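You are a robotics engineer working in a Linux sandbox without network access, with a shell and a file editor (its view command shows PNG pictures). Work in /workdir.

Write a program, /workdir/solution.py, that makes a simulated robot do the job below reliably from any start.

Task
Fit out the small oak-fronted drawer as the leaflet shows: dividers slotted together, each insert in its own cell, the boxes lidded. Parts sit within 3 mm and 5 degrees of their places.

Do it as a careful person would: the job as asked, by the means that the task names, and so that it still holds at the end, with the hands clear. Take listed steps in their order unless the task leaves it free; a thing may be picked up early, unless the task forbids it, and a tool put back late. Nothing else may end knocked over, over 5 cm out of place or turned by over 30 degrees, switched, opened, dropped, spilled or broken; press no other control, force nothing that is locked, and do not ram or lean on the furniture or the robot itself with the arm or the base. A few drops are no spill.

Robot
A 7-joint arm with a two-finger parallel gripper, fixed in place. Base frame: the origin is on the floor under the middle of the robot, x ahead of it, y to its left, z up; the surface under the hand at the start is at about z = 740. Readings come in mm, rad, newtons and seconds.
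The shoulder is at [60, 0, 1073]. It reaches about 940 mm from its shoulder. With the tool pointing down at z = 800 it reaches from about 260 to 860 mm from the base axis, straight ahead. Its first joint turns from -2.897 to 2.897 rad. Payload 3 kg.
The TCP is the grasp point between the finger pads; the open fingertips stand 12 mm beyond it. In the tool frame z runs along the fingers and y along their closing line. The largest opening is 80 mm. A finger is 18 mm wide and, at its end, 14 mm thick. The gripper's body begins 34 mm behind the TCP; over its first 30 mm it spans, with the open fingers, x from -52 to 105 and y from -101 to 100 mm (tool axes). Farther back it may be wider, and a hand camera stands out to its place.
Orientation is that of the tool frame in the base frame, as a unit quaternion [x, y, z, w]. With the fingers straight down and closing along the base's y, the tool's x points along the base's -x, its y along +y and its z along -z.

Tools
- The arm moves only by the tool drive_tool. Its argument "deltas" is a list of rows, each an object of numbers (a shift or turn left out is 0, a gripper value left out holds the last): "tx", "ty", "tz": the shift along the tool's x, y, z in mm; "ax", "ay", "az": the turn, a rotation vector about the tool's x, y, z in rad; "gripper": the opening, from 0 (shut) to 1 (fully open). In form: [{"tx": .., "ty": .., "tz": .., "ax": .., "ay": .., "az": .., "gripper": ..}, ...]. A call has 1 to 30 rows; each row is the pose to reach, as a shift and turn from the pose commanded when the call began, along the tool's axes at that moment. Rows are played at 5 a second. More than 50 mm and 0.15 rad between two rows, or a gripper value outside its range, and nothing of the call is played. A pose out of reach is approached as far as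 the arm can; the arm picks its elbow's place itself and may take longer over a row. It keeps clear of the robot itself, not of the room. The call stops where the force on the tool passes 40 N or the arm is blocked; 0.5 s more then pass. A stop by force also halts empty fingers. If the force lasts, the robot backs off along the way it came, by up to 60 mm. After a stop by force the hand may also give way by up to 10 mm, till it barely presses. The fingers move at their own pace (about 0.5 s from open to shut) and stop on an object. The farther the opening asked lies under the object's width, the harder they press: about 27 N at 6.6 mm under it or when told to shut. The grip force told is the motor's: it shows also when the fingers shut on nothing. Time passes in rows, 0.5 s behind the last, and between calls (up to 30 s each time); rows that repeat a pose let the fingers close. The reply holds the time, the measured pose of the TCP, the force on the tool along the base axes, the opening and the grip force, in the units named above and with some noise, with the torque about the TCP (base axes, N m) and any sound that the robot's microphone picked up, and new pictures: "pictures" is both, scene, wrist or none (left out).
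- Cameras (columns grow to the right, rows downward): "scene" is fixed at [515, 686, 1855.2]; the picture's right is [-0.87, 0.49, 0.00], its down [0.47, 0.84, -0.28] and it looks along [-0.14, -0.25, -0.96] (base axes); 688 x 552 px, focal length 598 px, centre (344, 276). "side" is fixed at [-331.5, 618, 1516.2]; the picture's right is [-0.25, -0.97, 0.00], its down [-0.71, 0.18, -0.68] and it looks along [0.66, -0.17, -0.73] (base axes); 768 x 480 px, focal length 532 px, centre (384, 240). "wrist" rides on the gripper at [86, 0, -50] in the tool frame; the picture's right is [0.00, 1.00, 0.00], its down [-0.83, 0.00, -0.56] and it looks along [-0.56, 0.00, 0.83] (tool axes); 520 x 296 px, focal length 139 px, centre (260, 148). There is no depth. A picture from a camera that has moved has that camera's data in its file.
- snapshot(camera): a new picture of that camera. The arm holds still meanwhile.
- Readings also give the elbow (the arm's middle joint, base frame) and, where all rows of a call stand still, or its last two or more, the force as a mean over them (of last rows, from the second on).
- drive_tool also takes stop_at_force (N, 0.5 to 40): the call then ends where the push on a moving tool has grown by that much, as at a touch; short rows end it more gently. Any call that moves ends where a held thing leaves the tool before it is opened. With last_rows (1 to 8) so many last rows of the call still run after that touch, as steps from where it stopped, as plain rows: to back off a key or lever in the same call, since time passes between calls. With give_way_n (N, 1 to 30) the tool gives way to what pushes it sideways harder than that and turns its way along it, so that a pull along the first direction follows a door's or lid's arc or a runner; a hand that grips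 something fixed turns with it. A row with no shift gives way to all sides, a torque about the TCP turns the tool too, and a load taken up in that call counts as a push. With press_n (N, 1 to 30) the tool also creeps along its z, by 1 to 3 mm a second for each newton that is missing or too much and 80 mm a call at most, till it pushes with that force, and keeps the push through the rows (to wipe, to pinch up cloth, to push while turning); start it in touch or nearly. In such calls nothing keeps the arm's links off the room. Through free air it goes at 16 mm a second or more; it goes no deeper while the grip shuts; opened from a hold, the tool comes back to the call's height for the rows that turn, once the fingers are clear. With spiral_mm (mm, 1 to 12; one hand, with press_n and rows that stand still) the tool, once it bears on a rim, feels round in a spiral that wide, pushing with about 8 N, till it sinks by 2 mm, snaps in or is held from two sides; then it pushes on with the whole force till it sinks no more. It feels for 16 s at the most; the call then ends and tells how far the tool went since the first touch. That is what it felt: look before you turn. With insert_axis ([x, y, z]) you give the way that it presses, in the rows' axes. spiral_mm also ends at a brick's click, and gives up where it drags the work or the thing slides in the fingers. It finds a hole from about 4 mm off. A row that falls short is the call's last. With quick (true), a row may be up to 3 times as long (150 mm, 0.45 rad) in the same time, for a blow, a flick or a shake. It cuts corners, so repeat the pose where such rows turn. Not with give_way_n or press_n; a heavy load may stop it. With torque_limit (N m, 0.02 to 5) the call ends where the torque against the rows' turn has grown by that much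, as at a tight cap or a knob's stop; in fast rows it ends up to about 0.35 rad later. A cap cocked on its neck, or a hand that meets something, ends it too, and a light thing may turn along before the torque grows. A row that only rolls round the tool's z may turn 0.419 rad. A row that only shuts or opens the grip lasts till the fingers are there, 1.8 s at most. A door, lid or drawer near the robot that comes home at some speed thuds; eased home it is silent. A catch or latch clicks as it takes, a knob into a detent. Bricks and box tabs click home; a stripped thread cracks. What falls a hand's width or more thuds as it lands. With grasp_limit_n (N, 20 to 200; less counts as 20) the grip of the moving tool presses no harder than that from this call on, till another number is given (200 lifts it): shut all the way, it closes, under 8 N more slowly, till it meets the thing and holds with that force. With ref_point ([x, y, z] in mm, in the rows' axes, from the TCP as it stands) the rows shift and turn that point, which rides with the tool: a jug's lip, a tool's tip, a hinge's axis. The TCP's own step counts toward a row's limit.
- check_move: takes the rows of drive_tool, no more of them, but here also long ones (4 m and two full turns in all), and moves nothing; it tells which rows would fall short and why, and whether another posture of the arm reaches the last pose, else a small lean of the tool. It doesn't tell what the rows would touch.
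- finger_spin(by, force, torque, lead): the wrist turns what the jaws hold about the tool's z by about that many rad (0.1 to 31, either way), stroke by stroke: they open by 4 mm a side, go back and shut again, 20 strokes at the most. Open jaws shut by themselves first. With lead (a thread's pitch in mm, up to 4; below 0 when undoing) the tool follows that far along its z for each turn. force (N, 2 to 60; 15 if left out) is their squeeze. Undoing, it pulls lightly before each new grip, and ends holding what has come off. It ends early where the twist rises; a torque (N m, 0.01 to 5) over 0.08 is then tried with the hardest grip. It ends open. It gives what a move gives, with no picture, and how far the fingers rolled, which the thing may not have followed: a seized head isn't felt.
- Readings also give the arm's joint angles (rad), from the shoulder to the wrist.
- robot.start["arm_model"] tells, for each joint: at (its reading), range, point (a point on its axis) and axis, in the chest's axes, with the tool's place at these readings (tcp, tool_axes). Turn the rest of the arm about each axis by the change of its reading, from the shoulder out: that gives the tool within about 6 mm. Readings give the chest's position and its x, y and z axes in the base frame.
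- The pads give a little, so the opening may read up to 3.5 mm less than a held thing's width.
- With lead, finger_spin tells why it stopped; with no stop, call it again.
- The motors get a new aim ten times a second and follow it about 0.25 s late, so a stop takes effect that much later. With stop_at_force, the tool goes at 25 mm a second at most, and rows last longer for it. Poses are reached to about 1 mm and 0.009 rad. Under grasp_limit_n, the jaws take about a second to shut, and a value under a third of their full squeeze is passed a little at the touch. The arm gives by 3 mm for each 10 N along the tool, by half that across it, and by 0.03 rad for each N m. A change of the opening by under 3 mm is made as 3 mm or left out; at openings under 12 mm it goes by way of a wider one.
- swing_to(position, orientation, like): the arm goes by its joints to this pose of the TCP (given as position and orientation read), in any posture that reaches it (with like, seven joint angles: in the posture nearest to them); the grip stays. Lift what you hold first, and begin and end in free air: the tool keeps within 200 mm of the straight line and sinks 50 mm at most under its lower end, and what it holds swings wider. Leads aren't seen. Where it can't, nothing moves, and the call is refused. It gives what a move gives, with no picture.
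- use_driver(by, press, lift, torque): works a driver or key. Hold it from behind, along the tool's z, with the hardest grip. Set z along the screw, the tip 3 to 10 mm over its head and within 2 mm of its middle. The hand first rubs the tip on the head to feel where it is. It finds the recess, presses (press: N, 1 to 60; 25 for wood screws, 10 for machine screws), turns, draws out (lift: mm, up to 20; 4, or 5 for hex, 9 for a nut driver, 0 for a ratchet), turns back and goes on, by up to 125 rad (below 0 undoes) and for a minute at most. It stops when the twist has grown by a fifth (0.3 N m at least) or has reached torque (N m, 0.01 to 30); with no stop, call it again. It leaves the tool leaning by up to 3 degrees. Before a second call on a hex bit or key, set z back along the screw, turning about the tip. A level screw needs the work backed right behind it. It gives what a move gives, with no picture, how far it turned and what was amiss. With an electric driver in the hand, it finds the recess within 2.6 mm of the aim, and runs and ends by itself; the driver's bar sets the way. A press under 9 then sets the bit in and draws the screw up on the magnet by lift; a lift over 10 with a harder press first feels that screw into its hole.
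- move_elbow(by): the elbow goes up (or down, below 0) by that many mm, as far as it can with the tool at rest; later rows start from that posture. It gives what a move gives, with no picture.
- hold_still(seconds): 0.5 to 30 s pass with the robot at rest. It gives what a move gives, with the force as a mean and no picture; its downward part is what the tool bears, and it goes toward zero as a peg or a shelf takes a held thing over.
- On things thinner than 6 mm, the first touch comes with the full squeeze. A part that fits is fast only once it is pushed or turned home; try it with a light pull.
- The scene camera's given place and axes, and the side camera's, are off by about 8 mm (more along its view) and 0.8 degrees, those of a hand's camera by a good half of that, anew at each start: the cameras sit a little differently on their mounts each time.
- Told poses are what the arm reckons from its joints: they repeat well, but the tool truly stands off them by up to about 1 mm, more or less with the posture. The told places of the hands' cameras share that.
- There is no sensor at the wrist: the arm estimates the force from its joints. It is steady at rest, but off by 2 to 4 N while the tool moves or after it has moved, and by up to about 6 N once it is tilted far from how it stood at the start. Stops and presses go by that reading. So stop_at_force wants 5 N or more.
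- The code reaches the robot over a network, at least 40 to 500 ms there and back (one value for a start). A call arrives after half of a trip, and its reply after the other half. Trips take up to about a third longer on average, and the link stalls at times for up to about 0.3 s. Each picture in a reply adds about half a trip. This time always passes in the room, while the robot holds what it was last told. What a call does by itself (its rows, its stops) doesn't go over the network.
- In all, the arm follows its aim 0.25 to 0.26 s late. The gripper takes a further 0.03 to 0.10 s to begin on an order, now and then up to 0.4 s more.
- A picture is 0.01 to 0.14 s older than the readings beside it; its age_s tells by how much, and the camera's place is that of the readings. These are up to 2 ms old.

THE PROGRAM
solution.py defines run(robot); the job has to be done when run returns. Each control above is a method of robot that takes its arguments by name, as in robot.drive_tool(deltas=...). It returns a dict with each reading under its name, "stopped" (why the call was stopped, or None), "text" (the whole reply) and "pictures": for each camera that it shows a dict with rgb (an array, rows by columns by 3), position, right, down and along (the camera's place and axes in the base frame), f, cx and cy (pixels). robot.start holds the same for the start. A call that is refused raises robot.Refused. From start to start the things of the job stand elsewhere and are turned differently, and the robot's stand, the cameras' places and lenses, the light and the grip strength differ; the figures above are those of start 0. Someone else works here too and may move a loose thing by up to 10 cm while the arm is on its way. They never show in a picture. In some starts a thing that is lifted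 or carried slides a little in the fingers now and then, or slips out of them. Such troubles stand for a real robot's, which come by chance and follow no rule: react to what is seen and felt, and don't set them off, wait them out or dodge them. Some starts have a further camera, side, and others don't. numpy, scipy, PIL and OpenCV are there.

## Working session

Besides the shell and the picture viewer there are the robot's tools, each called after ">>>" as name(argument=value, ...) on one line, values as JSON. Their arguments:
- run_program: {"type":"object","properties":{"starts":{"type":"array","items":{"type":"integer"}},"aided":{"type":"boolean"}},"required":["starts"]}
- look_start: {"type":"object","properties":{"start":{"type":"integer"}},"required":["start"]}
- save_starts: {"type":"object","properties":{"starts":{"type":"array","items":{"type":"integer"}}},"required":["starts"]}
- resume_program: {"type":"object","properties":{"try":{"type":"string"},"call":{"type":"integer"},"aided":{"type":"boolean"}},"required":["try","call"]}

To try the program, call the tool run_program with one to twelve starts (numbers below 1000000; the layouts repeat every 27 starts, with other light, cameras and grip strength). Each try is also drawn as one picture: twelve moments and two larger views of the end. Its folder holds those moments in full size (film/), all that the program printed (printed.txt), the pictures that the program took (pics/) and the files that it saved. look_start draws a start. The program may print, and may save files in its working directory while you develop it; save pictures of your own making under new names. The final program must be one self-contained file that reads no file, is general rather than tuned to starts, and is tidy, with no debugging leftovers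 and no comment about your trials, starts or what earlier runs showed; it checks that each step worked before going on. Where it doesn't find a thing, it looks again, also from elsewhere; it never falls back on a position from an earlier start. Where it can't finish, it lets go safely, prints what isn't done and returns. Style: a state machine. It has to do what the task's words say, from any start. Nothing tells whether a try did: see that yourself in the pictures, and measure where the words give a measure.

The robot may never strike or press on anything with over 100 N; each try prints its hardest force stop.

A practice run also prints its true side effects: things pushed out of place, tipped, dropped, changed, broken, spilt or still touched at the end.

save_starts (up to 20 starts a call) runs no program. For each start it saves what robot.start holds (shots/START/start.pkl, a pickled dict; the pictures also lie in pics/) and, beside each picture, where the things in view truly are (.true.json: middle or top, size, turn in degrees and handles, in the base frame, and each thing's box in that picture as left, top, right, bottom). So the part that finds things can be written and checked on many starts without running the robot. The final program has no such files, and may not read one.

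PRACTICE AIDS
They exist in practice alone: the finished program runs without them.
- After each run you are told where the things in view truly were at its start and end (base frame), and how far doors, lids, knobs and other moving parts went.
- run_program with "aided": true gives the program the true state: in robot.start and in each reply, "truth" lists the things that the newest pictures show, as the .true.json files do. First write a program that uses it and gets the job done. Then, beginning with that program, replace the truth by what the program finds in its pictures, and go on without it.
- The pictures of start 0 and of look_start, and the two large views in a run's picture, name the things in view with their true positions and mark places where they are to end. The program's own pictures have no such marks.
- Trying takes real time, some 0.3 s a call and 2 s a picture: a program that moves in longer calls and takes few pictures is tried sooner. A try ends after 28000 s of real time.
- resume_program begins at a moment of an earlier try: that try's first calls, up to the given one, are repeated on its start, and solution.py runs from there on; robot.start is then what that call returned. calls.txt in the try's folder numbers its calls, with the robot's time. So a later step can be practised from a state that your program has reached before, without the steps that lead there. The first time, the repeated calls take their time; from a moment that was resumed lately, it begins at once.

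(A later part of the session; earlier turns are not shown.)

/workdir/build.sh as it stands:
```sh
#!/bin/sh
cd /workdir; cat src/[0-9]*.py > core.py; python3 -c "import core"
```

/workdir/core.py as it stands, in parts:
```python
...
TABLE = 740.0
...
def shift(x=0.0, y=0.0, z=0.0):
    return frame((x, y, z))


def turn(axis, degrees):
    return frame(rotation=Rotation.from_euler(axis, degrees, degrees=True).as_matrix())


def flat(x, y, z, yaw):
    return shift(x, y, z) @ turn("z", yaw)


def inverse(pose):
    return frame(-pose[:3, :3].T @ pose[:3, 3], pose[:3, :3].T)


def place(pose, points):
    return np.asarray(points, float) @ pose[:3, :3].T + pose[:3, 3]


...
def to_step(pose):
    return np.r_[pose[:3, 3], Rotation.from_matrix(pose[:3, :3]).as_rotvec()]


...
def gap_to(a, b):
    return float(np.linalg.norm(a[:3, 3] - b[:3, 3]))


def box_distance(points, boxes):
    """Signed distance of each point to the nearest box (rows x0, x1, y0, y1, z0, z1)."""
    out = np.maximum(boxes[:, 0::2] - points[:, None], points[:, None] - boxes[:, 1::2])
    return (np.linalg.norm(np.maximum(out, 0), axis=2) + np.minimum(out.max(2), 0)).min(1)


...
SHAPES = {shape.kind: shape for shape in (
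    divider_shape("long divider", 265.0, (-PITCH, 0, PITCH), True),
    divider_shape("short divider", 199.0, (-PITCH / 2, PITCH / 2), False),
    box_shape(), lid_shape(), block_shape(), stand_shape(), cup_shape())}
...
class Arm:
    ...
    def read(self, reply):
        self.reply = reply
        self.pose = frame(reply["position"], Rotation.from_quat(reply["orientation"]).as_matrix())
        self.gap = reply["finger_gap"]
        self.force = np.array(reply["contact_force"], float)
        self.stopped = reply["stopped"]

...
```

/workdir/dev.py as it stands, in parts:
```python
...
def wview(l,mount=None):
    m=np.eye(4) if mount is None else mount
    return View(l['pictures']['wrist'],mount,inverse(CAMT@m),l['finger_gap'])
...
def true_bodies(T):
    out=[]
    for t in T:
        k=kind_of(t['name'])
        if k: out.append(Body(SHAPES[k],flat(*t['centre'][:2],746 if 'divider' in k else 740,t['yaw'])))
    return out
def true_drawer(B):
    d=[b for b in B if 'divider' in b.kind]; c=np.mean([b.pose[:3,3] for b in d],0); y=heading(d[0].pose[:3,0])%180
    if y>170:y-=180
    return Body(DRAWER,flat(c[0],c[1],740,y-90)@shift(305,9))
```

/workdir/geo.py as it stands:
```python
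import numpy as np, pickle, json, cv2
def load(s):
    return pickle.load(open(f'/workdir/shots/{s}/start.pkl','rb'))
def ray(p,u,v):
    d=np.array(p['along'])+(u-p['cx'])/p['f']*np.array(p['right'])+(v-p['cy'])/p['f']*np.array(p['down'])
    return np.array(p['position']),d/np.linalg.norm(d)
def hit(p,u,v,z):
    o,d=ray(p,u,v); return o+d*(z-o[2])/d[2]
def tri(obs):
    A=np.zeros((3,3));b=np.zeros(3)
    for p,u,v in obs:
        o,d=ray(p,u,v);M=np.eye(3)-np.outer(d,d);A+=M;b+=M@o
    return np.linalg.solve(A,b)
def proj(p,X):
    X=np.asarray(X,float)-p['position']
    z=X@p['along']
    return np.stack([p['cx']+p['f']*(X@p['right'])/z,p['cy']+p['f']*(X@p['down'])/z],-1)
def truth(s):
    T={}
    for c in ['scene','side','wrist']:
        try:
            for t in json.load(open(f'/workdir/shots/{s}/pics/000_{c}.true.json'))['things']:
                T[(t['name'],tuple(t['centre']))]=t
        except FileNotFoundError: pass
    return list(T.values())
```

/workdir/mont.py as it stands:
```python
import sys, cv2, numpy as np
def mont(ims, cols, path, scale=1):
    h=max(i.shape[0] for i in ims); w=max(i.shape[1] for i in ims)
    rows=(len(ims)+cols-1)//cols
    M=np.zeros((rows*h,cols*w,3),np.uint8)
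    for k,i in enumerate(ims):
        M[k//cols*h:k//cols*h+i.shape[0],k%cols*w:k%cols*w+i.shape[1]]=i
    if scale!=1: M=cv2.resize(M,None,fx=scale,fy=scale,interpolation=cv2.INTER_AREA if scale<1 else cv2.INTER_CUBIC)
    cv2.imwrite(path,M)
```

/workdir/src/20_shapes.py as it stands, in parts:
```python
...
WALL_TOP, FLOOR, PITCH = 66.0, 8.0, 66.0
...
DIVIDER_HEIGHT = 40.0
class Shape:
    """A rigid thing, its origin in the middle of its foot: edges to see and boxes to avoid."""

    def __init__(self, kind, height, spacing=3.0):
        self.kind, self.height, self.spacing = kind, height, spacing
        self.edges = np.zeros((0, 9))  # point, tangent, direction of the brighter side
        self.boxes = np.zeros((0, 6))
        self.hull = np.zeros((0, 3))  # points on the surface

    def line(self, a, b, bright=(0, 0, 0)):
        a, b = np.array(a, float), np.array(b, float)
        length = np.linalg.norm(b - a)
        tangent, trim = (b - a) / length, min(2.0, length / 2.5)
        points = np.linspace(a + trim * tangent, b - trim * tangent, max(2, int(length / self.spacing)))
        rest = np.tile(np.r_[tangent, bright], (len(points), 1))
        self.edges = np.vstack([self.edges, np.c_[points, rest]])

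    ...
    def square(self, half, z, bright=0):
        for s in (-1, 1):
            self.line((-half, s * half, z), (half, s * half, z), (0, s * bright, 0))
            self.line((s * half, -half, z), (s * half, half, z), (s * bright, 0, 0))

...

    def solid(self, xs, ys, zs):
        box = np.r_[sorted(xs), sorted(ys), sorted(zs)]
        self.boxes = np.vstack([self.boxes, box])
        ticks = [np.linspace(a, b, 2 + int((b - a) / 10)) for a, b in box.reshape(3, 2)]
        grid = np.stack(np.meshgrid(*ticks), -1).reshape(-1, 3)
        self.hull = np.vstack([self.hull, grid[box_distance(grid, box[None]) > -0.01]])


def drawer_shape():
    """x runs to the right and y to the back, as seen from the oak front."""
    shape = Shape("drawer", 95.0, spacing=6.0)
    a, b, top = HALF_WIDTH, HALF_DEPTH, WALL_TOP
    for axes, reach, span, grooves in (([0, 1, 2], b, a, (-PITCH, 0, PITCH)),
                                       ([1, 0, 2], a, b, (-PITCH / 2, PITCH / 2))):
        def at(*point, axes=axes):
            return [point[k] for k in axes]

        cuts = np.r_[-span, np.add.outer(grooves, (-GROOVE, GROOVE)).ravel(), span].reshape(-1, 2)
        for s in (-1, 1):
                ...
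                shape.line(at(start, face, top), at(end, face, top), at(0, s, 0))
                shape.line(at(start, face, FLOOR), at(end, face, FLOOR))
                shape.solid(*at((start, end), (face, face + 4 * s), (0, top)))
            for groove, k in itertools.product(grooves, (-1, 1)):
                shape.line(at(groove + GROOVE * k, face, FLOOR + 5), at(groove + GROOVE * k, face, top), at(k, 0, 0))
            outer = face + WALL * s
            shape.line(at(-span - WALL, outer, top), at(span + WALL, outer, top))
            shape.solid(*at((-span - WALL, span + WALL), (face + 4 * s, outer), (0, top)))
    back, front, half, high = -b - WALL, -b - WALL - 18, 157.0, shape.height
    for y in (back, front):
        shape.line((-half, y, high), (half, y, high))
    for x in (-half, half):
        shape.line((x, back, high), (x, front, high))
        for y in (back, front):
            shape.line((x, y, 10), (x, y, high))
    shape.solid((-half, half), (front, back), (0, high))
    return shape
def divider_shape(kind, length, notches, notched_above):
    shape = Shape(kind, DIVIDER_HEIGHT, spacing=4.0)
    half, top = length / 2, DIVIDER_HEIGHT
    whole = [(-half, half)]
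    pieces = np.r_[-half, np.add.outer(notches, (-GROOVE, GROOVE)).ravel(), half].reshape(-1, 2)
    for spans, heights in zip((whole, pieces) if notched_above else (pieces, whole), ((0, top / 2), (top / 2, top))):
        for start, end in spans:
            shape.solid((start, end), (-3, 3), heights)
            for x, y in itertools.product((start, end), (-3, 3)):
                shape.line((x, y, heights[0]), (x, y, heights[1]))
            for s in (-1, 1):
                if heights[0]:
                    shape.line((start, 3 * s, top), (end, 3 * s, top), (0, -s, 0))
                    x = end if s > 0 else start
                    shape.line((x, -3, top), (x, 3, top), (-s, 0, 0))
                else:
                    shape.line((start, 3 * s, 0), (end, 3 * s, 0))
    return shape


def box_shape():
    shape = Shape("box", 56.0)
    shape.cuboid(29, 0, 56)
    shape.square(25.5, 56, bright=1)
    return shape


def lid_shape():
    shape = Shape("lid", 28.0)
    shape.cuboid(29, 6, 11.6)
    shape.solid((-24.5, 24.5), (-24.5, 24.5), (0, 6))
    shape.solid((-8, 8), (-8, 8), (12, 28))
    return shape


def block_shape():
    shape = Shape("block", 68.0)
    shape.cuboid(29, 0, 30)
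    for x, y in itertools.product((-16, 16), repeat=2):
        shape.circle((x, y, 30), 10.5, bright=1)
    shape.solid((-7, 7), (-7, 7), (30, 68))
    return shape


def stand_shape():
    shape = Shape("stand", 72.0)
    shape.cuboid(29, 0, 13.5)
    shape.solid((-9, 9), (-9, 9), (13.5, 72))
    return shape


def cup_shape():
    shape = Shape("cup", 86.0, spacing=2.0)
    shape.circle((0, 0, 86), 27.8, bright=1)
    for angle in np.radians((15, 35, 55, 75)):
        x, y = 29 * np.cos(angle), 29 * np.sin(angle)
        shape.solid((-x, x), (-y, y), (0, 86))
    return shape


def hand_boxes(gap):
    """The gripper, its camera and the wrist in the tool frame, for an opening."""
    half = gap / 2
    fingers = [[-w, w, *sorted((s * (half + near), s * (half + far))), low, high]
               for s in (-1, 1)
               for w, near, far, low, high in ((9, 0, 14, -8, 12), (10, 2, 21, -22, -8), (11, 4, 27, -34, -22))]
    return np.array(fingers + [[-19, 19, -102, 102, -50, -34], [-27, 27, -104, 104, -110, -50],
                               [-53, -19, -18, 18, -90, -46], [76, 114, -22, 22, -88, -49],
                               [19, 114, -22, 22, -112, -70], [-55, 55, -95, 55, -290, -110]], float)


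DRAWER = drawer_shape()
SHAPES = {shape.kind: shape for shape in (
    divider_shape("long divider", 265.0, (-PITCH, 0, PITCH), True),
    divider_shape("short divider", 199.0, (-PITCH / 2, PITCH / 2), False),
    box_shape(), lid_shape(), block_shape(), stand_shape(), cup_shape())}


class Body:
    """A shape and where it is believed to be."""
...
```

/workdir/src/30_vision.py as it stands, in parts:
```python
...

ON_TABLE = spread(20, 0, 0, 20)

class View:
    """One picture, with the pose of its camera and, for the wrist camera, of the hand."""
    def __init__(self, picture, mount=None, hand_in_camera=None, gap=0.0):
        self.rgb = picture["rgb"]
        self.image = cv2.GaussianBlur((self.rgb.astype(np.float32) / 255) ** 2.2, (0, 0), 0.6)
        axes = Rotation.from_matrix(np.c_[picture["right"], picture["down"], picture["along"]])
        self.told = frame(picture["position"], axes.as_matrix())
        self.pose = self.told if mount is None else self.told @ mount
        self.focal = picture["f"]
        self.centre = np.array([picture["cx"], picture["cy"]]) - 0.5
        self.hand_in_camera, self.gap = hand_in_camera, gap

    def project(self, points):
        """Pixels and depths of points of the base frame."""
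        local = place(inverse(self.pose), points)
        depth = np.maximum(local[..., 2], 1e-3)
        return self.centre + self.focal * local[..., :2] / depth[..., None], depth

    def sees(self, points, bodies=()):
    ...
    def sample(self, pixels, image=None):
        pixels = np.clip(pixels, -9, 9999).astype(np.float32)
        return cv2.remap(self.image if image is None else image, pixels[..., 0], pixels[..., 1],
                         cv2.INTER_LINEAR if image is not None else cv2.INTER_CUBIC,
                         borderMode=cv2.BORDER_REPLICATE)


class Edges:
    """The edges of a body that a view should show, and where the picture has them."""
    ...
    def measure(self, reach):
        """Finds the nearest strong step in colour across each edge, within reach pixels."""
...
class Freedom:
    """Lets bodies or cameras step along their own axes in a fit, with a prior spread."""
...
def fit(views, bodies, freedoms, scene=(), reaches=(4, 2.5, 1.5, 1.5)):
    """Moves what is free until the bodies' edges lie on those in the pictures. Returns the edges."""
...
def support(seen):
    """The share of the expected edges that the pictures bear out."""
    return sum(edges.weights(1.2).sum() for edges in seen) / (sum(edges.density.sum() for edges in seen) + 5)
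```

View /workdir/v/a.png

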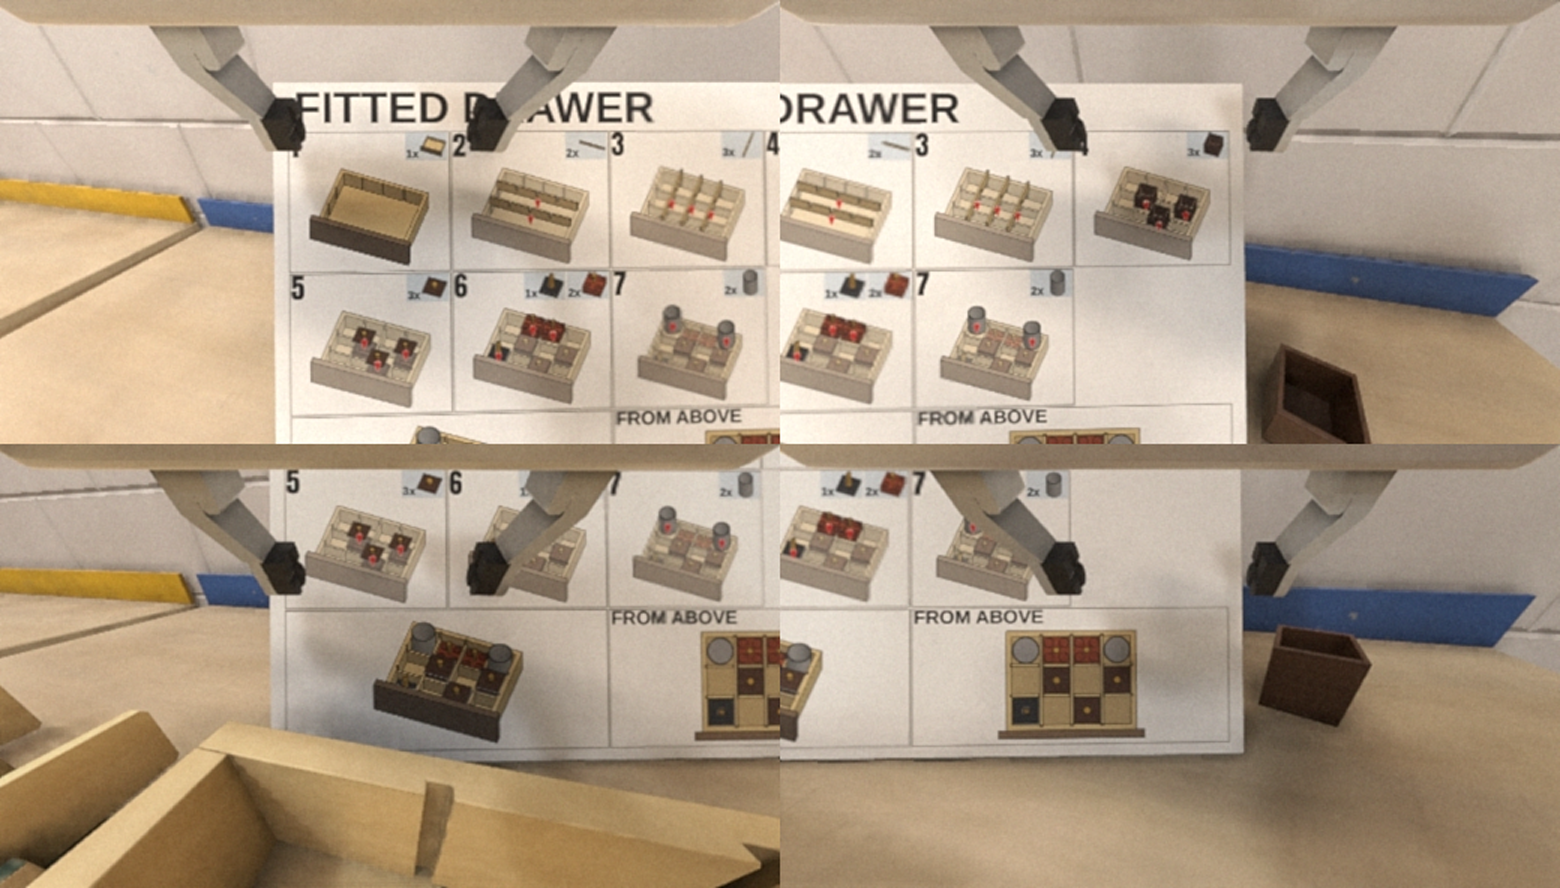

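```bash
cd /workdir; python3 - <<'EOF'
s=open('src/20_shapes.py').read()
s=s.replace('''    """A rigid thing, its origin in the middle of its foot: edges to see and boxes to avoid."""

    def __init__(self, kind, height, spacing=3.0):
        self.kind, self.height, self.spacing = kind, height, spacing
''','''    """A rigid thing, its origin in the middle of its foot: edges and colours to see, boxes to avoid.

    Its outline is searched for at the given level, and repeats after a turn by `period` degrees.
    """

    def __init__(self, kind, level, period, spacing=3.0):
        self.kind, self.level, self.period, self.spacing = kind, level, period, spacing
        self.spots = {}  # colour: points
''')
s=s.replace('''    def solid(self, xs, ys, zs):''','''    def paint(self, colour, xs, ys, zs):
        points = np.array(list(itertools.product(xs, ys, zs)), float)
        self.spots[colour] = np.vstack([self.spots.get(colour, points[:0]), points])

    def solid(self, xs, ys, zs):''')
s=s.replace('Shape("drawer", 95.0, spacing=6.0)','Shape("drawer", WALL_TOP, 360, spacing=6.0)').replace("157.0, shape.height","157.0, 95.0")
s=s.replace("Shape(kind, DIVIDER_HEIGHT, spacing=4.0)","Shape(kind, DIVIDER_HEIGHT, 180, spacing=4.0)")
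s=s.replace('''                    shape.line((start, 3 * s, 0), (end, 3 * s, 0))
''','''                    shape.line((start, 3 * s, 0), (end, 3 * s, 0))
    shape.paint("pine", np.linspace(8 - half, half - 8, 8), [0], [top])
''')
s=s.replace("top), (0, -s, 0))","top))").replace("(x, 3, top), (-s, 0, 0))","(x, 3, top))")
s=s.replace('Shape("box", 56.0)','Shape("box", 56.0, 90)').replace('Shape("lid", 28.0)','Shape("lid", 11.6, 90)').replace('Shape("block", 68.0)','Shape("block", 30.0, 90)').replace('Shape("stand", 72.0)','Shape("stand", 13.5, 90)').replace('Shape("cup", 86.0, spacing=2.0)','Shape("cup", 86.0, 0, spacing=2.0)')
s=s.replace('''    shape.square(25.5, 56, bright=1)
''','''    shape.square(25.5, 56, bright=1)
    shape.paint("hollow", (-18, 0, 18), (-18, 0, 18), [56])
    shape.paint("walnut", (-29, 29), (-18, 0, 18), (15, 45))
    shape.paint("walnut", (-18, 0, 18), (-29, 29), (15, 45))
''')
s=s.replace('''(12, 28))
''','''(12, 28))
    shape.paint("walnut", (-22, -12, 12, 22), (-22, -12, 12, 22), [11.6])
    shape.paint("brass", (-3, 3), (-3, 3), [28])
''')
s=s.replace('''(30, 68))
''','''(30, 68))
    shape.paint("cherry", (-24, -12, 12, 24), (-24, -12, 12, 24), [30])
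''')
s=s.replace('''(13.5, 72))
''','''(13.5, 72))
    shape.paint("black", (-23, -13, 13, 23), (-23, -13, 13, 23), [13.5])
    shape.paint("brass", (-3, 3), (-3, 3), [72])
''')
s=s.replace('''        shape.solid((-x, x), (-y, y), (0, 86))
    return shape
''','''        shape.solid((-x, x), (-y, y), (0, 86))
    shape.paint("steel", (-15, 0, 15), (-15, 0, 15), [86])
    return shape


def leaflet_shape():
    """A board that leans back from its lower edge, on a plate."""
    shape = Shape("leaflet", 4.0, 360, spacing=6.0)
    half, length, board = 209.0, 300.0, shift(z=4) @ turn("x", -30)
    corners = place(board, [(-half, 0, length), (-half, 0, 0), (half, 0, 0), (half, 0, length)])
    for a, b, inward in zip(corners, corners[1:], ((1, 0, 0), (0, 0.5, 0.87), (-1, 0, 0))):
        shape.line(a, b, inward)
    for x, z in itertools.product(np.linspace(8 - half, half - 8, 9), (8, 100, 200)):
        shape.paint("paper", *place(board, (x, 0, z))[:, None])
    for low in np.arange(0, length, 30):
        (_, _, z0), (_, y, z1) = place(board, [(0, 0, low), (0, 0, low + 30)])
        shape.solid((-half, half), (y, corners[0, 1] + 4), (z0, z1))
    grid = itertools.product(np.linspace(-half, half, 36), [0], np.linspace(0, length, 31))
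    shape.hull = place(board, list(grid))
    return shape
''')
s=s.replace("DRAWER = drawer_shape()","DRAWER, LEAFLET = drawer_shape(), leaflet_shape()")
open('src/20_shapes.py','w').write(s)
s=open('src/30_vision.py').read()
s=s.replace('''        axes = Rotation.from_matrix(np.c_''','''        self.logs = np.log(cv2.GaussianBlur(self.rgb.astype(np.float32), (0, 0), 0.5) + 8)
        self.table_colour = None
        axes = Rotation.from_matrix(np.c_''')
open('src/30_vision.py','w').write(s)
EOF
cat > src/40_find.py <<'EOF'
# ------------------------------------------------------------------ finding

# Ranges of lightness, log(red / green) and log(blue / green), each against the table's.
COLOURS = {
    "walnut": ((-1.4, -0.25), (0.01, 0.22), (-0.2, 0.16)),
    "hollow": ((-4.0, -0.9), (0.0, 0.6), (-0.5, 0.16)),
    "cherry": ((-4.0, 0.1), (0.28, 2.0), (-2.0, 0.2)),
    "black": ((-2.0, -0.4), (-0.25, -0.04), (0.11, 0.35)),
    "steel": ((-4.0, 1.0), (-0.25, -0.03), (0.11, 0.35)),
    "paper": ((-0.3, 1.0), (-0.25, -0.02), (0.06, 0.35)),
    "brass": ((-1.5, 1.0), (-0.2, 0.4), (-2.0, -0.2)),
    "pine": ((-0.15, 1.0), (-0.18, 0.1), (-0.25, 0.08)),
}


def tones(view, points):
    logs = view.sample(view.project(points)[0][:, None], view.logs)[:, 0]
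    return np.c_[logs.mean(1), logs[:, 0] - logs[:, 1], logs[:, 2] - logs[:, 1]]


def table_colour(view, scene):
    """The table's colour in a view, taken from around the drawer (the first body of the scene)."""
    if view.table_colour is None:
        grid = np.stack(np.meshgrid(np.arange(-480, 560, 15), np.arange(-170, 400, 15), [0]), -1).reshape(-1, 3)
        points = place(scene[0].pose, grid)
        points = points[view.sees(points, scene)]
        nearest = np.argsort(np.linalg.norm(points - view.pose[:3, 3], axis=1))[:900]
        found = tones(view, points[nearest]) if len(points) else np.zeros((1, 3))
        view.table_colour = np.median(found[found[:, 0] >= np.percentile(found[:, 0], 30)], 0)
    return view.table_colour


def colour_match(body, views, scene):
    """How well the pictures show the body's colours where it is believed to be, from 0 to 1."""
    others = [body] + [other for other in scene if other is not body]
    shares = []
    for colour, spots in body.shape.spots.items():
        low, high = np.transpose(COLOURS[colour])
        points, matches = place(body.pose, spots), []
        for view in views:
            seen = points[view.sees(points, others)]
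            if len(seen):
                found = tones(view, seen) - table_colour(view, scene)
                excess = (found - np.clip(found, low, high)) / (0.12, 0.03, 0.04)
                matches.extend(np.exp(-0.5 * (excess ** 2).sum(1)))
        shares.append((np.sum(matches) + 0.25) / (len(matches) + 0.5))
    return float(np.mean(shares)) if shares else 1.0


def edge_field(views, scene, grid):
    """The pictures' edges laid onto a level grid, as complex numbers of twice their direction."""
    total, weights = 0, 0
    for view in views:
        plan = view.sample(view.project(grid)[0], view.logs)
        slope = (cv2.Scharr(plan, -1, 1, 0) + 1j * cv2.Scharr(plan, -1, 0, 1)) / 16
        tensor = (slope ** 2).mean(2)
        coarse = grid[1::3, 1::3]
        points = coarse.reshape(-1, 3)
        weight = view.sees(points, scene) * (300 / np.linalg.norm(points - view.pose[:3, 3], axis=1)) ** 3
        weight = cv2.resize(weight.reshape(coarse.shape[:2]), grid.shape[1::-1])
        total = total + weight * tensor / (np.abs(tensor) + 0.15 ** 2)
        weights = weights + weight
    return total / (weights + 0.05 * weights.max() + 1e-9)


def candidates(shape, views, scene, centre, radius, foot, cell, count):
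    """The poses at which the shape's outline fits the pictures best, within radius of a centre."""
    outline = shape.edges[(np.abs(shape.edges[:, 2] - shape.level) < 0.1) & (np.abs(shape.edges[:, 5]) < 0.1)]
    size = np.linalg.norm(outline[:, :2], axis=1).max()
    ticks = np.arange(-radius - size, radius + size, cell)
    grid = np.stack(np.meshgrid(centre[0] + ticks, centre[1] + ticks, [foot + shape.level]), -1)[:, :, 0]
    field = edge_field(views, scene, grid)
    planes = [cv2.GaussianBlur(part.astype(np.float32), (0, 0), 0.6) for part in (field.real, field.imag)]
    half = int(size / cell) + 2
    yaws = np.arange(0, shape.period, np.degrees(1.2 * cell / size)) if shape.period else np.zeros(1)
    best, best_yaw = np.full(field.shape, -1.0, np.float32), np.zeros(field.shape)
    for yaw in yaws[yaws < 180]:
        turned = turn("z", yaw)
        column, row = (place(turned, outline[:, :3])[:, :2] / cell + half + 0.5).astype(int).T
        along = place(turned, outline[:, 3:6]) @ (1, 1j, 0)
        kernel = np.zeros((2 * half + 1,) * 2, complex)
        np.add.at(kernel, (row, column), -along ** 2 / len(outline))
        score = sum(cv2.filter2D(plane, -1, part.astype(np.float32), borderType=cv2.BORDER_CONSTANT)
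                    for plane, part in zip(planes, (kernel.real, kernel.imag)))
        best_yaw[score > best] = yaw
        best = np.maximum(best, score)
    peaks = np.argwhere((best >= cv2.dilate(best, np.ones((3, 3)))) & (best > 0.05))
    peaks = peaks[np.argsort(-best[tuple(peaks.T)])[:count]]
    return [flat(*grid[row, column, :2], foot, best_yaw[row, column] + flip)
            for row, column in peaks for flip in ((0, 180) if shape.period > 180 else (0,))]


def likeness(body, views, scene, reach=1.5):
    """How well the pictures bear out the body, by its edges and its colours."""
    seen = [Edges(view, body, scene).measure(reach) for view in views]
    return support(seen) * colour_match(body, views, scene)


def refine(body, views, scene, sigma=ON_TABLE, reaches=(4, 2.5, 1.5), loose=True):
    """Fits a body's pose, letting each camera be off a little. Returns its likeness."""
    told = [view.pose for view in views]
    slack = [Freedom([view], CAMERA_SLACK) for view in views if loose]
    seen = fit(views, [body], [Freedom([body], sigma)] + slack, scene, reaches)
    score = support(seen) * colour_match(body, views, scene)
    for view, pose in zip(views, told):
        view.pose = pose
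    return score


def overlaps(a, b):
    return box_distance(place(inverse(b.pose) @ a.pose, a.shape.hull), b.shape.boxes).min() < -2.5


def find(shape, views, scene, centre, radius, wanted=1, foot=TABLE, cell=3.0, count=60, enough=0.45):
    """Up to `wanted` bodies of a shape that stand near a centre, clear of the scene, the best first."""
    guesses = [Body(shape, pose) for pose in candidates(shape, views, scene, centre, radius, foot, cell, count)]
    ranked = sorted(guesses, key=lambda body: -likeness(body, views, scene, reach=3))
    scored = [(refine(body, views, scene), k, body) for k, body in enumerate(ranked[:4 + 4 * wanted])]
    found = []
    for score, _, body in sorted(scored, reverse=True):
        body.score = score
        if score > enough and not any(overlaps(body, other) for other in [*scene, *found]):
            found.append(body)
    return found[:wanted]


EOF
sed -i 's/^ON_TABLE = spread(20, 0, 0, 20)/ON_TABLE = spread(20, 0, 0, 20)\nCAMERA_SLACK = spread(0.7, 0.7, 0.15, 0.15)/' src/30_vision.py
./build.sh
cat > t7.py <<'EOF'
from dev import *
import geo,time,sys
for s in range(0,40):
    S=geo.load(s); B=true_bodies(geo.truth(s)); D=true_drawer(B); out=[]
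    for c in S['pictures']:
        t0=time.time()
        v=View(S['pictures'][c]) if c!='wrist' else wview(S)
        r=find(DRAWER,[v],[],(300,150),750,cell=6,count=6,enough=0)
        out.append(f"{c} {r[0].score:.2f} err {gap_to(r[0].pose,D.pose):5.0f} {np.degrees(to_step(inverse(D.pose)@r[0].pose)[5]):6.1f} ({time.time()-t0:.1f}s)" if r else c+' none')
    print(s,' | '.join(out),flush=True)
EOF
python3 t7.py
```

```text
0 scene 0.78 err    11   -0.7 (1.6s) | wrist 0.67 err     4   -0.1 (1.7s) | side 0.81 err     8    0.2 (1.5s)
1 scene 0.73 err     3   -0.7 (1.6s) | wrist 0.79 err     2   -0.2 (1.6s) | side 0.80 err     7   -0.4 (1.5s)
2 scene 0.43 err     7    0.5 (1.5s) | wrist 0.80 err     5    0.0 (1.4s) | side 0.76 err    11    0.3 (1.4s)
3 scene 0.50 err    13   -0.2 (1.5s) | wrist 0.60 err     4    0.4 (1.6s) | side 0.73 err     8   -0.3 (1.5s)
4 scene 0.76 err     3    0.6 (1.5s) | wrist 0.80 err     5    0.3 (1.6s) | side 0.73 err     6    0.4 (1.5s)
5 scene 0.79 err    17    0.6 (1.6s) | wrist 0.52 err    18    0.4 (1.6s) | side 0.81 err     7    0.1 (1.7s)
6 scene 0.68 err    14   -0.3 (1.6s) | wrist 0.72 err     7    0.5 (1.6s) | side 0.82 err     7   -0.1 (1.6s)
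7 scene 0.68 err    13   -0.0 (1.5s) | wrist 0.33 err    13    2.7 (1.5s) | side 0.73 err     6    0.2 (1.6s)
8 scene 0.64 err    26    0.2 (1.5s) | wrist 0.62 err     1   -0.0 (1.6s) | side 0.69 err    12    0.7 (1.6s)
9 scene 0.66 err     5   -0.2 (1.5s) | wrist 0.52 err     4   -0.0 (1.6s) | side 0.81 err     3   -0.1 (1.6s)
10 scene 0.71 err    29   -0.5 (1.6s) | wrist 0.51 err    54    0.1 (1.6s) | side 0.69 err     8   -0.1 (1.6s)
11 scene 0.59 err    25   -1.0 (1.7s) | wrist 0.14 err   105  -94.5 (1.6s) | side 0.78 err     7    0.5 (1.6s)
12 scene 0.74 err     5    0.2 (1.5s) | wrist 0.76 err     2    0.1 (1.6s) | side 0.77 err    11    0.4 (1.5s)
13 scene 0.71 err    12   -0.4 (1.5s) | wrist 0.77 err     2    0.5 (1.6s) | side 0.74 err     8    0.2 (1.5s)
14 scene 0.42 err    17 -179.3 (1.6s) | wrist 0.57 err     0   -0.1 (1.6s) | side 0.70 err     6    0.1 (1.6s)
15 scene 0.71 err     5   -1.1 (1.6s) | wrist 0.76 err     2    0.6 (1.6s) | side 0.80 err    10    0.1 (1.6s)
16 scene 0.65 err    26   -0.8 (1.6s) | wrist 0.66 err     2   -0.0 (1.6s) | side 0.78 err     2    0.1 (1.8s)
17 scene 0.23 err   456   89.6 (1.7s) | wrist 0.61 err     1   -0.3 (1.6s) | side 0.80 err     7    0.3 (1.5s)
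18 scene 0.79 err    12   -0.3 (1.7s) | wrist 0.26 err   301  -74.0 (1.7s) | side 0.83 err     2   -0.2 (1.6s)
19 scene 0.73 err    21    0.2 (1.7s) | wrist 0.56 err     9    0.8 (1.7s) | side 0.76 err     2   -0.1 (1.6s)
20 scene 0.69 err    12    0.6 (1.5s) | wrist 0.76 err     3    0.1 (1.5s) | side 0.75 err     7    0.1 (1.3s)
21 scene 0.64 err    13   -0.4 (1.3s) | wrist 0.84 err     9    0.1 (1.3s) | side 0.59 err    22   -0.3 (1.3s)
22 scene 0.65 err    21    0.1 (1.2s) | wrist 0.18 err  1078   85.4 (1.2s) | side 0.82 err     8   -0.3 (1.3s)
23 scene 0.75 err     3    0.5 (1.3s) | wrist 0.78 err     7    0.2 (1.3s) | side 0.79 err     7    0.0 (1.3s)
24 scene 0.74 err     4    0.4 (1.2s) | wrist 0.72 err     4   -0.1 (1.1s) | side 0.63 err     9    0.2 (1.3s)
25 scene 0.22 err   488  -91.4 (1.3s) | wrist 0.65 err     4    0.3 (1.4s) | side 0.66 err    12   -0.2 (1.4s)
26 scene 0.25 err   375   96.7 (1.3s) | wrist 0.69 err     3    0.1 (1.4s) | side 0.84 err    15    0.5 (1.4s)
27 scene 0.68 err    16    0.4 (1.4s) | wrist 0.67 err     9   -0.4 (1.5s) | side 0.73 err     7   -0.0 (1.5s)
28 scene 0.39 err    16   -0.5 (1.5s) | wrist 0.53 err     7   -0.2 (1.5s) | side 0.72 err     5    0.2 (1.5s)
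29 scene 0.69 err     9   -0.4 (1.5s) | wrist 0.27 err    19   -0.1 (1.5s) | side 0.75 err     9    0.4 (1.5s)
30 scene 0.77 err     6    0.1 (1.6s) | wrist 0.57 err     3   -0.8 (1.6s) | side 0.83 err     7   -0.5 (1.5s)
31 scene 0.54 err    22    0.2 (1.5s) | wrist 0.73 err     2    0.2 (1.5s) | side 0.79 err     1    0.1 (1.5s)
32 scene 0.62 err    12    0.2 (1.5s) | wrist 0.78 err     8   -0.5 (1.6s) | side 0.73 err    11   -0.4 (1.8s)
33 scene 0.81 err    12    0.2 (1.6s) | wrist 0.79 err     4   -0.1 (1.6s) | side 0.85 err    10   -0.6 (1.6s)
34 scene 0.71 err    26    0.2 (1.5s) | wrist 0.45 err    27    0.7 (1.5s) | side 0.73 err    14    0.7 (1.6s)
35 scene 0.76 err    22   -0.0 (1.6s) | wrist 0.73 err     5   -0.3 (1.5s) | side 0.82 err     8   -0.3 (1.5s)
36 scene 0.78 err     6    0.6 (1.7s) | wrist 0.72 err     4   -0.4 (1.5s) | side 0.71 err     7    0.1 (1.6s)
37 scene 0.71 err     3   -0.1 (1.7s) | wrist 0.27 err   195   -0.4 (1.5s) | side 0.78 err     7    0.3 (1.5s)
38 scene 0.50 err     8   -0.4 (1.6s) | wrist 0.73 err     5    0.0 (1.5s) | side 0.67 err     4   -0.1 (1.5s)
39 scene 0.75 err    16    0.5 (1.5s) | wrist 0.76 err     2    0.5 (1.6s) | side 0.42 err     8  179.9 (1.6s)
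```

```bash
cd /workdir; cat > t8.py <<'EOF'
from dev import *
import geo,time,sys
def err(b,B):
    t=min((x for x in B if x.kind==b.kind),key=lambda x:gap_to(x.pose,b.pose)); e=to_step(inverse(t.pose)@b.pose); p=b.shape.period or 1e-9
    return f"{b.score:.2f}/{np.hypot(*e[:2]):.1f}/{(np.degrees(e[5])+p/2)%p-p/2:.0f}"
for s in (0,1,3,5,8,10,14):
    L=pickle.load(open(f'runs/007_start{s}/log.pkl','rb')); B=true_bodies(geo.truth(s)); mount,Dp=pickle.load(open(f'runs/007_start{s}/cal.pkl','rb')); D=Body(DRAWER,Dp)
    V={}
    for t,l in L[1:]: V.setdefault(t,[]).append(wview(l,mount))
    t0=time.time(); scene=[D]; vs=V['over']+V['rack']+V['parts'][:2]
    r=find(LEAFLET,vs,scene,place(Dp,(0,200,0)),150,cell=5,count=60,enough=0)
    print(s,'leaf',[(round(b.score,2),to_step(inverse(Dp)@b.pose)[[0,1,5]]*[1,1,57.3]) for b in r],round(time.time()-t0,1)); scene+=r
    t0=time.time()
    for k,n in (('long divider',2),('short divider',3)):
        r=find(SHAPES[k],V['over']+V['rack'],scene,place(Dp,(-300,0,0)),150,n+1,foot=746,cell=2.5,enough=0); scene+=r[:n]
        print('  ',k,[err(b,B) for b in r],round(time.time()-t0,1))
    t0=time.time()
    for k,n in (('box',3),('cup',2),('block',2),('stand',1),('lid',3)):
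        r=find(SHAPES[k],V['over']+V['parts'],scene,place(Dp,(200,100,0)),420,n+1,enough=0); scene+=r[:n]
        print('  ',k,[err(b,B) for b in r],round(time.time()-t0,1),flush=True)
EOF
python3 t8.py
```

```text
Traceback (most recent call last):
  File "/workdir/t8.py", line 9, in <module>
    for t,l in L[1:]: V.setdefault(t,[]).append(wview(l,mount))
                                                ~~~~~^^^^^^^^^
  File "/workdir/dev.py", line 9, in wview
    return View(l['pictures']['wrist'],mount,inverse(CAMT@m),l['finger_gap'])
                ~~~~~~~~~~~~~^^^^^^^^^
KeyError: 'wrist'
```

```bash
cd /workdir; sed -i "s/for t,l in L\[1:\]: V.setdefault(t,\[\]).append(wview(l,mount))/for t,l in L[1:]:\n        if 'wrist' in l['pictures']: V.setdefault(t,[]).append(wview(l,mount))/" t8.py; python3 t8.py
```

```text
0 leaf [(np.float64(0.9), array([ 46.25, 176.23,  12.99]))] 1.3
   long divider ['0.77/0.3/0', '0.72/0.4/0', '0.60/65.2/0'] 1.9
   short divider ['0.79/0.4/0', '0.77/50.5/0', '0.76/51.6/0', '0.76/53.5/0'] 3.3
   box ['0.77/1.4/1', '0.70/2.0/1', '0.65/0.4/-0', '0.15/647.9/20'] 2.4
   cup ['0.86/0.4/-0', '0.81/0.9/0', '0.15/239.1/-0'] 3.6
   block ['0.70/0.7/0', '0.65/0.9/0'] 5.8
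   stand ['0.75/0.5/0', '0.20/380.8/35'] 7.5
   lid ['0.82/0.6/-0', '0.77/1.1/-0', '0.52/1.3/0', '0.33/15.9/0'] 9.6
1 leaf [(np.float64(0.92), array([-100.  ,  215.57,    9.59]))] 1.3
   long divider ['0.85/0.3/-0', '0.80/0.3/-0', '0.64/65.7/-0'] 1.8
   short divider ['0.84/1.9/-0', '0.83/51.4/-0', '0.81/52.2/-0', '0.81/51.6/-0'] 3.3
   box ['0.80/2.1/-1', '0.79/0.8/-0', '0.76/0.3/-0', '0.16/484.0/8'] 2.2
   cup ['0.85/1.0/-0', '0.81/1.2/-0', '0.25/429.3/-0'] 3.4
   block ['0.85/1.3/-1', '0.76/1.1/0'] 5.8
   stand ['0.74/1.3/-1', '0.20/516.0/26'] 7.8
   lid ['0.88/1.0/-1', '0.81/0.6/-0', '0.64/0.4/0', '0.17/481.1/-22'] 9.9
3 leaf [(np.float64(0.94), array([-74.22, 182.5 ,  -6.53]))] 1.2
   long divider ['0.83/1.9/0', '0.75/1.1/0', '0.63/63.6/0'] 2.0
   short divider ['0.84/1.1/0', '0.81/52.8/0', '0.80/50.7/0', '0.80/50.7/0'] 3.4
   box ['0.70/2.5/0', '0.67/0.8/0', '0.65/1.2/0', '0.15/517.3/33'] 2.4
   cup ['0.88/1.3/0', '0.82/1.8/0', '0.20/328.5/0'] 3.6
   block ['0.84/0.9/0', '0.77/0.9/1'] 6.0
   stand ['0.87/0.5/0', '0.19/612.8/-6'] 7.8
   lid ['0.85/0.4/0', '0.74/0.5/1', '0.63/0.6/1', '0.15/450.5/-0'] 9.9
5 leaf [(np.float64(0.82), array([  5.72, 250.06,  -0.8 ]))] 1.3
   long divider ['0.80/1.7/-0', '0.80/1.4/-0', '0.66/66.5/-0'] 1.9
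   short divider ['0.80/51.0/-0', '0.80/1.9/-0', '0.79/51.9/-0', '0.79/1.9/-0'] 3.5
   box ['0.79/0.6/-1', '0.75/1.9/-0', '0.67/1.6/-0', '0.14/336.1/27'] 2.4
   cup ['0.87/0.1/-0', '0.86/1.3/-0', '0.17/318.7/0'] 3.6
   block ['0.85/1.1/-0', '0.84/2.2/0', '0.09/58.8/1'] 6.5
   stand ['0.57/0.8/-0', '0.25/467.6/40'] 8.1
   lid ['0.87/1.5/-1', '0.72/1.9/-1', '0.45/1.4/-1', '0.23/289.5/4'] 10.4
8 leaf [(np.float64(0.82), array([-56.3 , 240.83,   5.35]))] 1.2
   long divider ['0.82/1.3/0', '0.76/0.8/0', '0.63/64.5/0'] 1.7
   short divider ['0.84/0.6/0', '0.80/52.7/0', '0.79/51.5/0', '0.77/52.4/0'] 3.2
   box ['0.66/0.2/-0', '0.65/1.8/-0', '0.64/1.6/-0', '0.17/66.5/18'] 2.7
   cup ['0.84/0.5/-0', '0.81/1.3/0', '0.17/434.4/0'] 4.2
   block ['0.75/1.0/-0', '0.70/0.6/-0'] 6.8
   stand ['0.69/0.4/0', '0.19/546.6/11'] 8.6
   lid ['0.90/0.8/0', '0.82/0.4/-0', '0.76/0.5/-1', '0.17/282.5/-36'] 10.8
10 leaf [(np.float64(0.91), array([-57.5 , 232.18,   3.35]))] 1.2
   long divider ['0.81/1.4/-0', '0.73/1.1/-0', '0.62/65.6/-0'] 1.7
   short divider ['0.82/1.8/-0', '0.79/51.6/-0', '0.79/51.8/-0', '0.77/51.2/-0'] 3.1
   box ['0.65/0.8/0', '0.64/0.5/-0', '0.60/0.4/-0', '0.16/222.3/7'] 2.4
   cup ['0.88/0.5/-0', '0.66/0.9/-0', '0.18/327.7/0'] 3.7
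   block ['0.71/0.8/0', '0.67/1.0/0'] 6.0
   stand ['0.63/1.2/-1', '0.15/772.9/-43'] 7.8
   lid ['0.87/0.4/0', '0.85/1.4/-0', '0.47/1.2/0', '0.11/482.6/2'] 10.0
14 leaf [(np.float64(0.92), array([-131.12,  205.37,   -1.93]))] 1.2
   long divider ['0.77/1.6/-0', '0.71/1.4/-0', '0.60/65.6/0'] 1.8
   short divider ['0.75/51.8/-0', '0.75/51.6/-0', '0.75/51.4/-0', '0.75/1.6/0'] 3.3
   box ['0.69/1.6/1', '0.67/0.9/0', '0.65/1.1/0', '0.12/530.8/-7'] 2.4
   cup ['0.81/1.2/-0', '0.71/2.0/0', '0.18/349.2/-0'] 3.7
   block ['0.67/1.2/0', '0.59/0.9/-1'] 6.4
   stand ['0.70/1.3/0', '0.18/443.4/5'] 8.3
   lid ['0.82/1.3/0', '0.72/1.0/-0', '0.55/0.4/-0', '0.17/484.3/19'] 10.4
```

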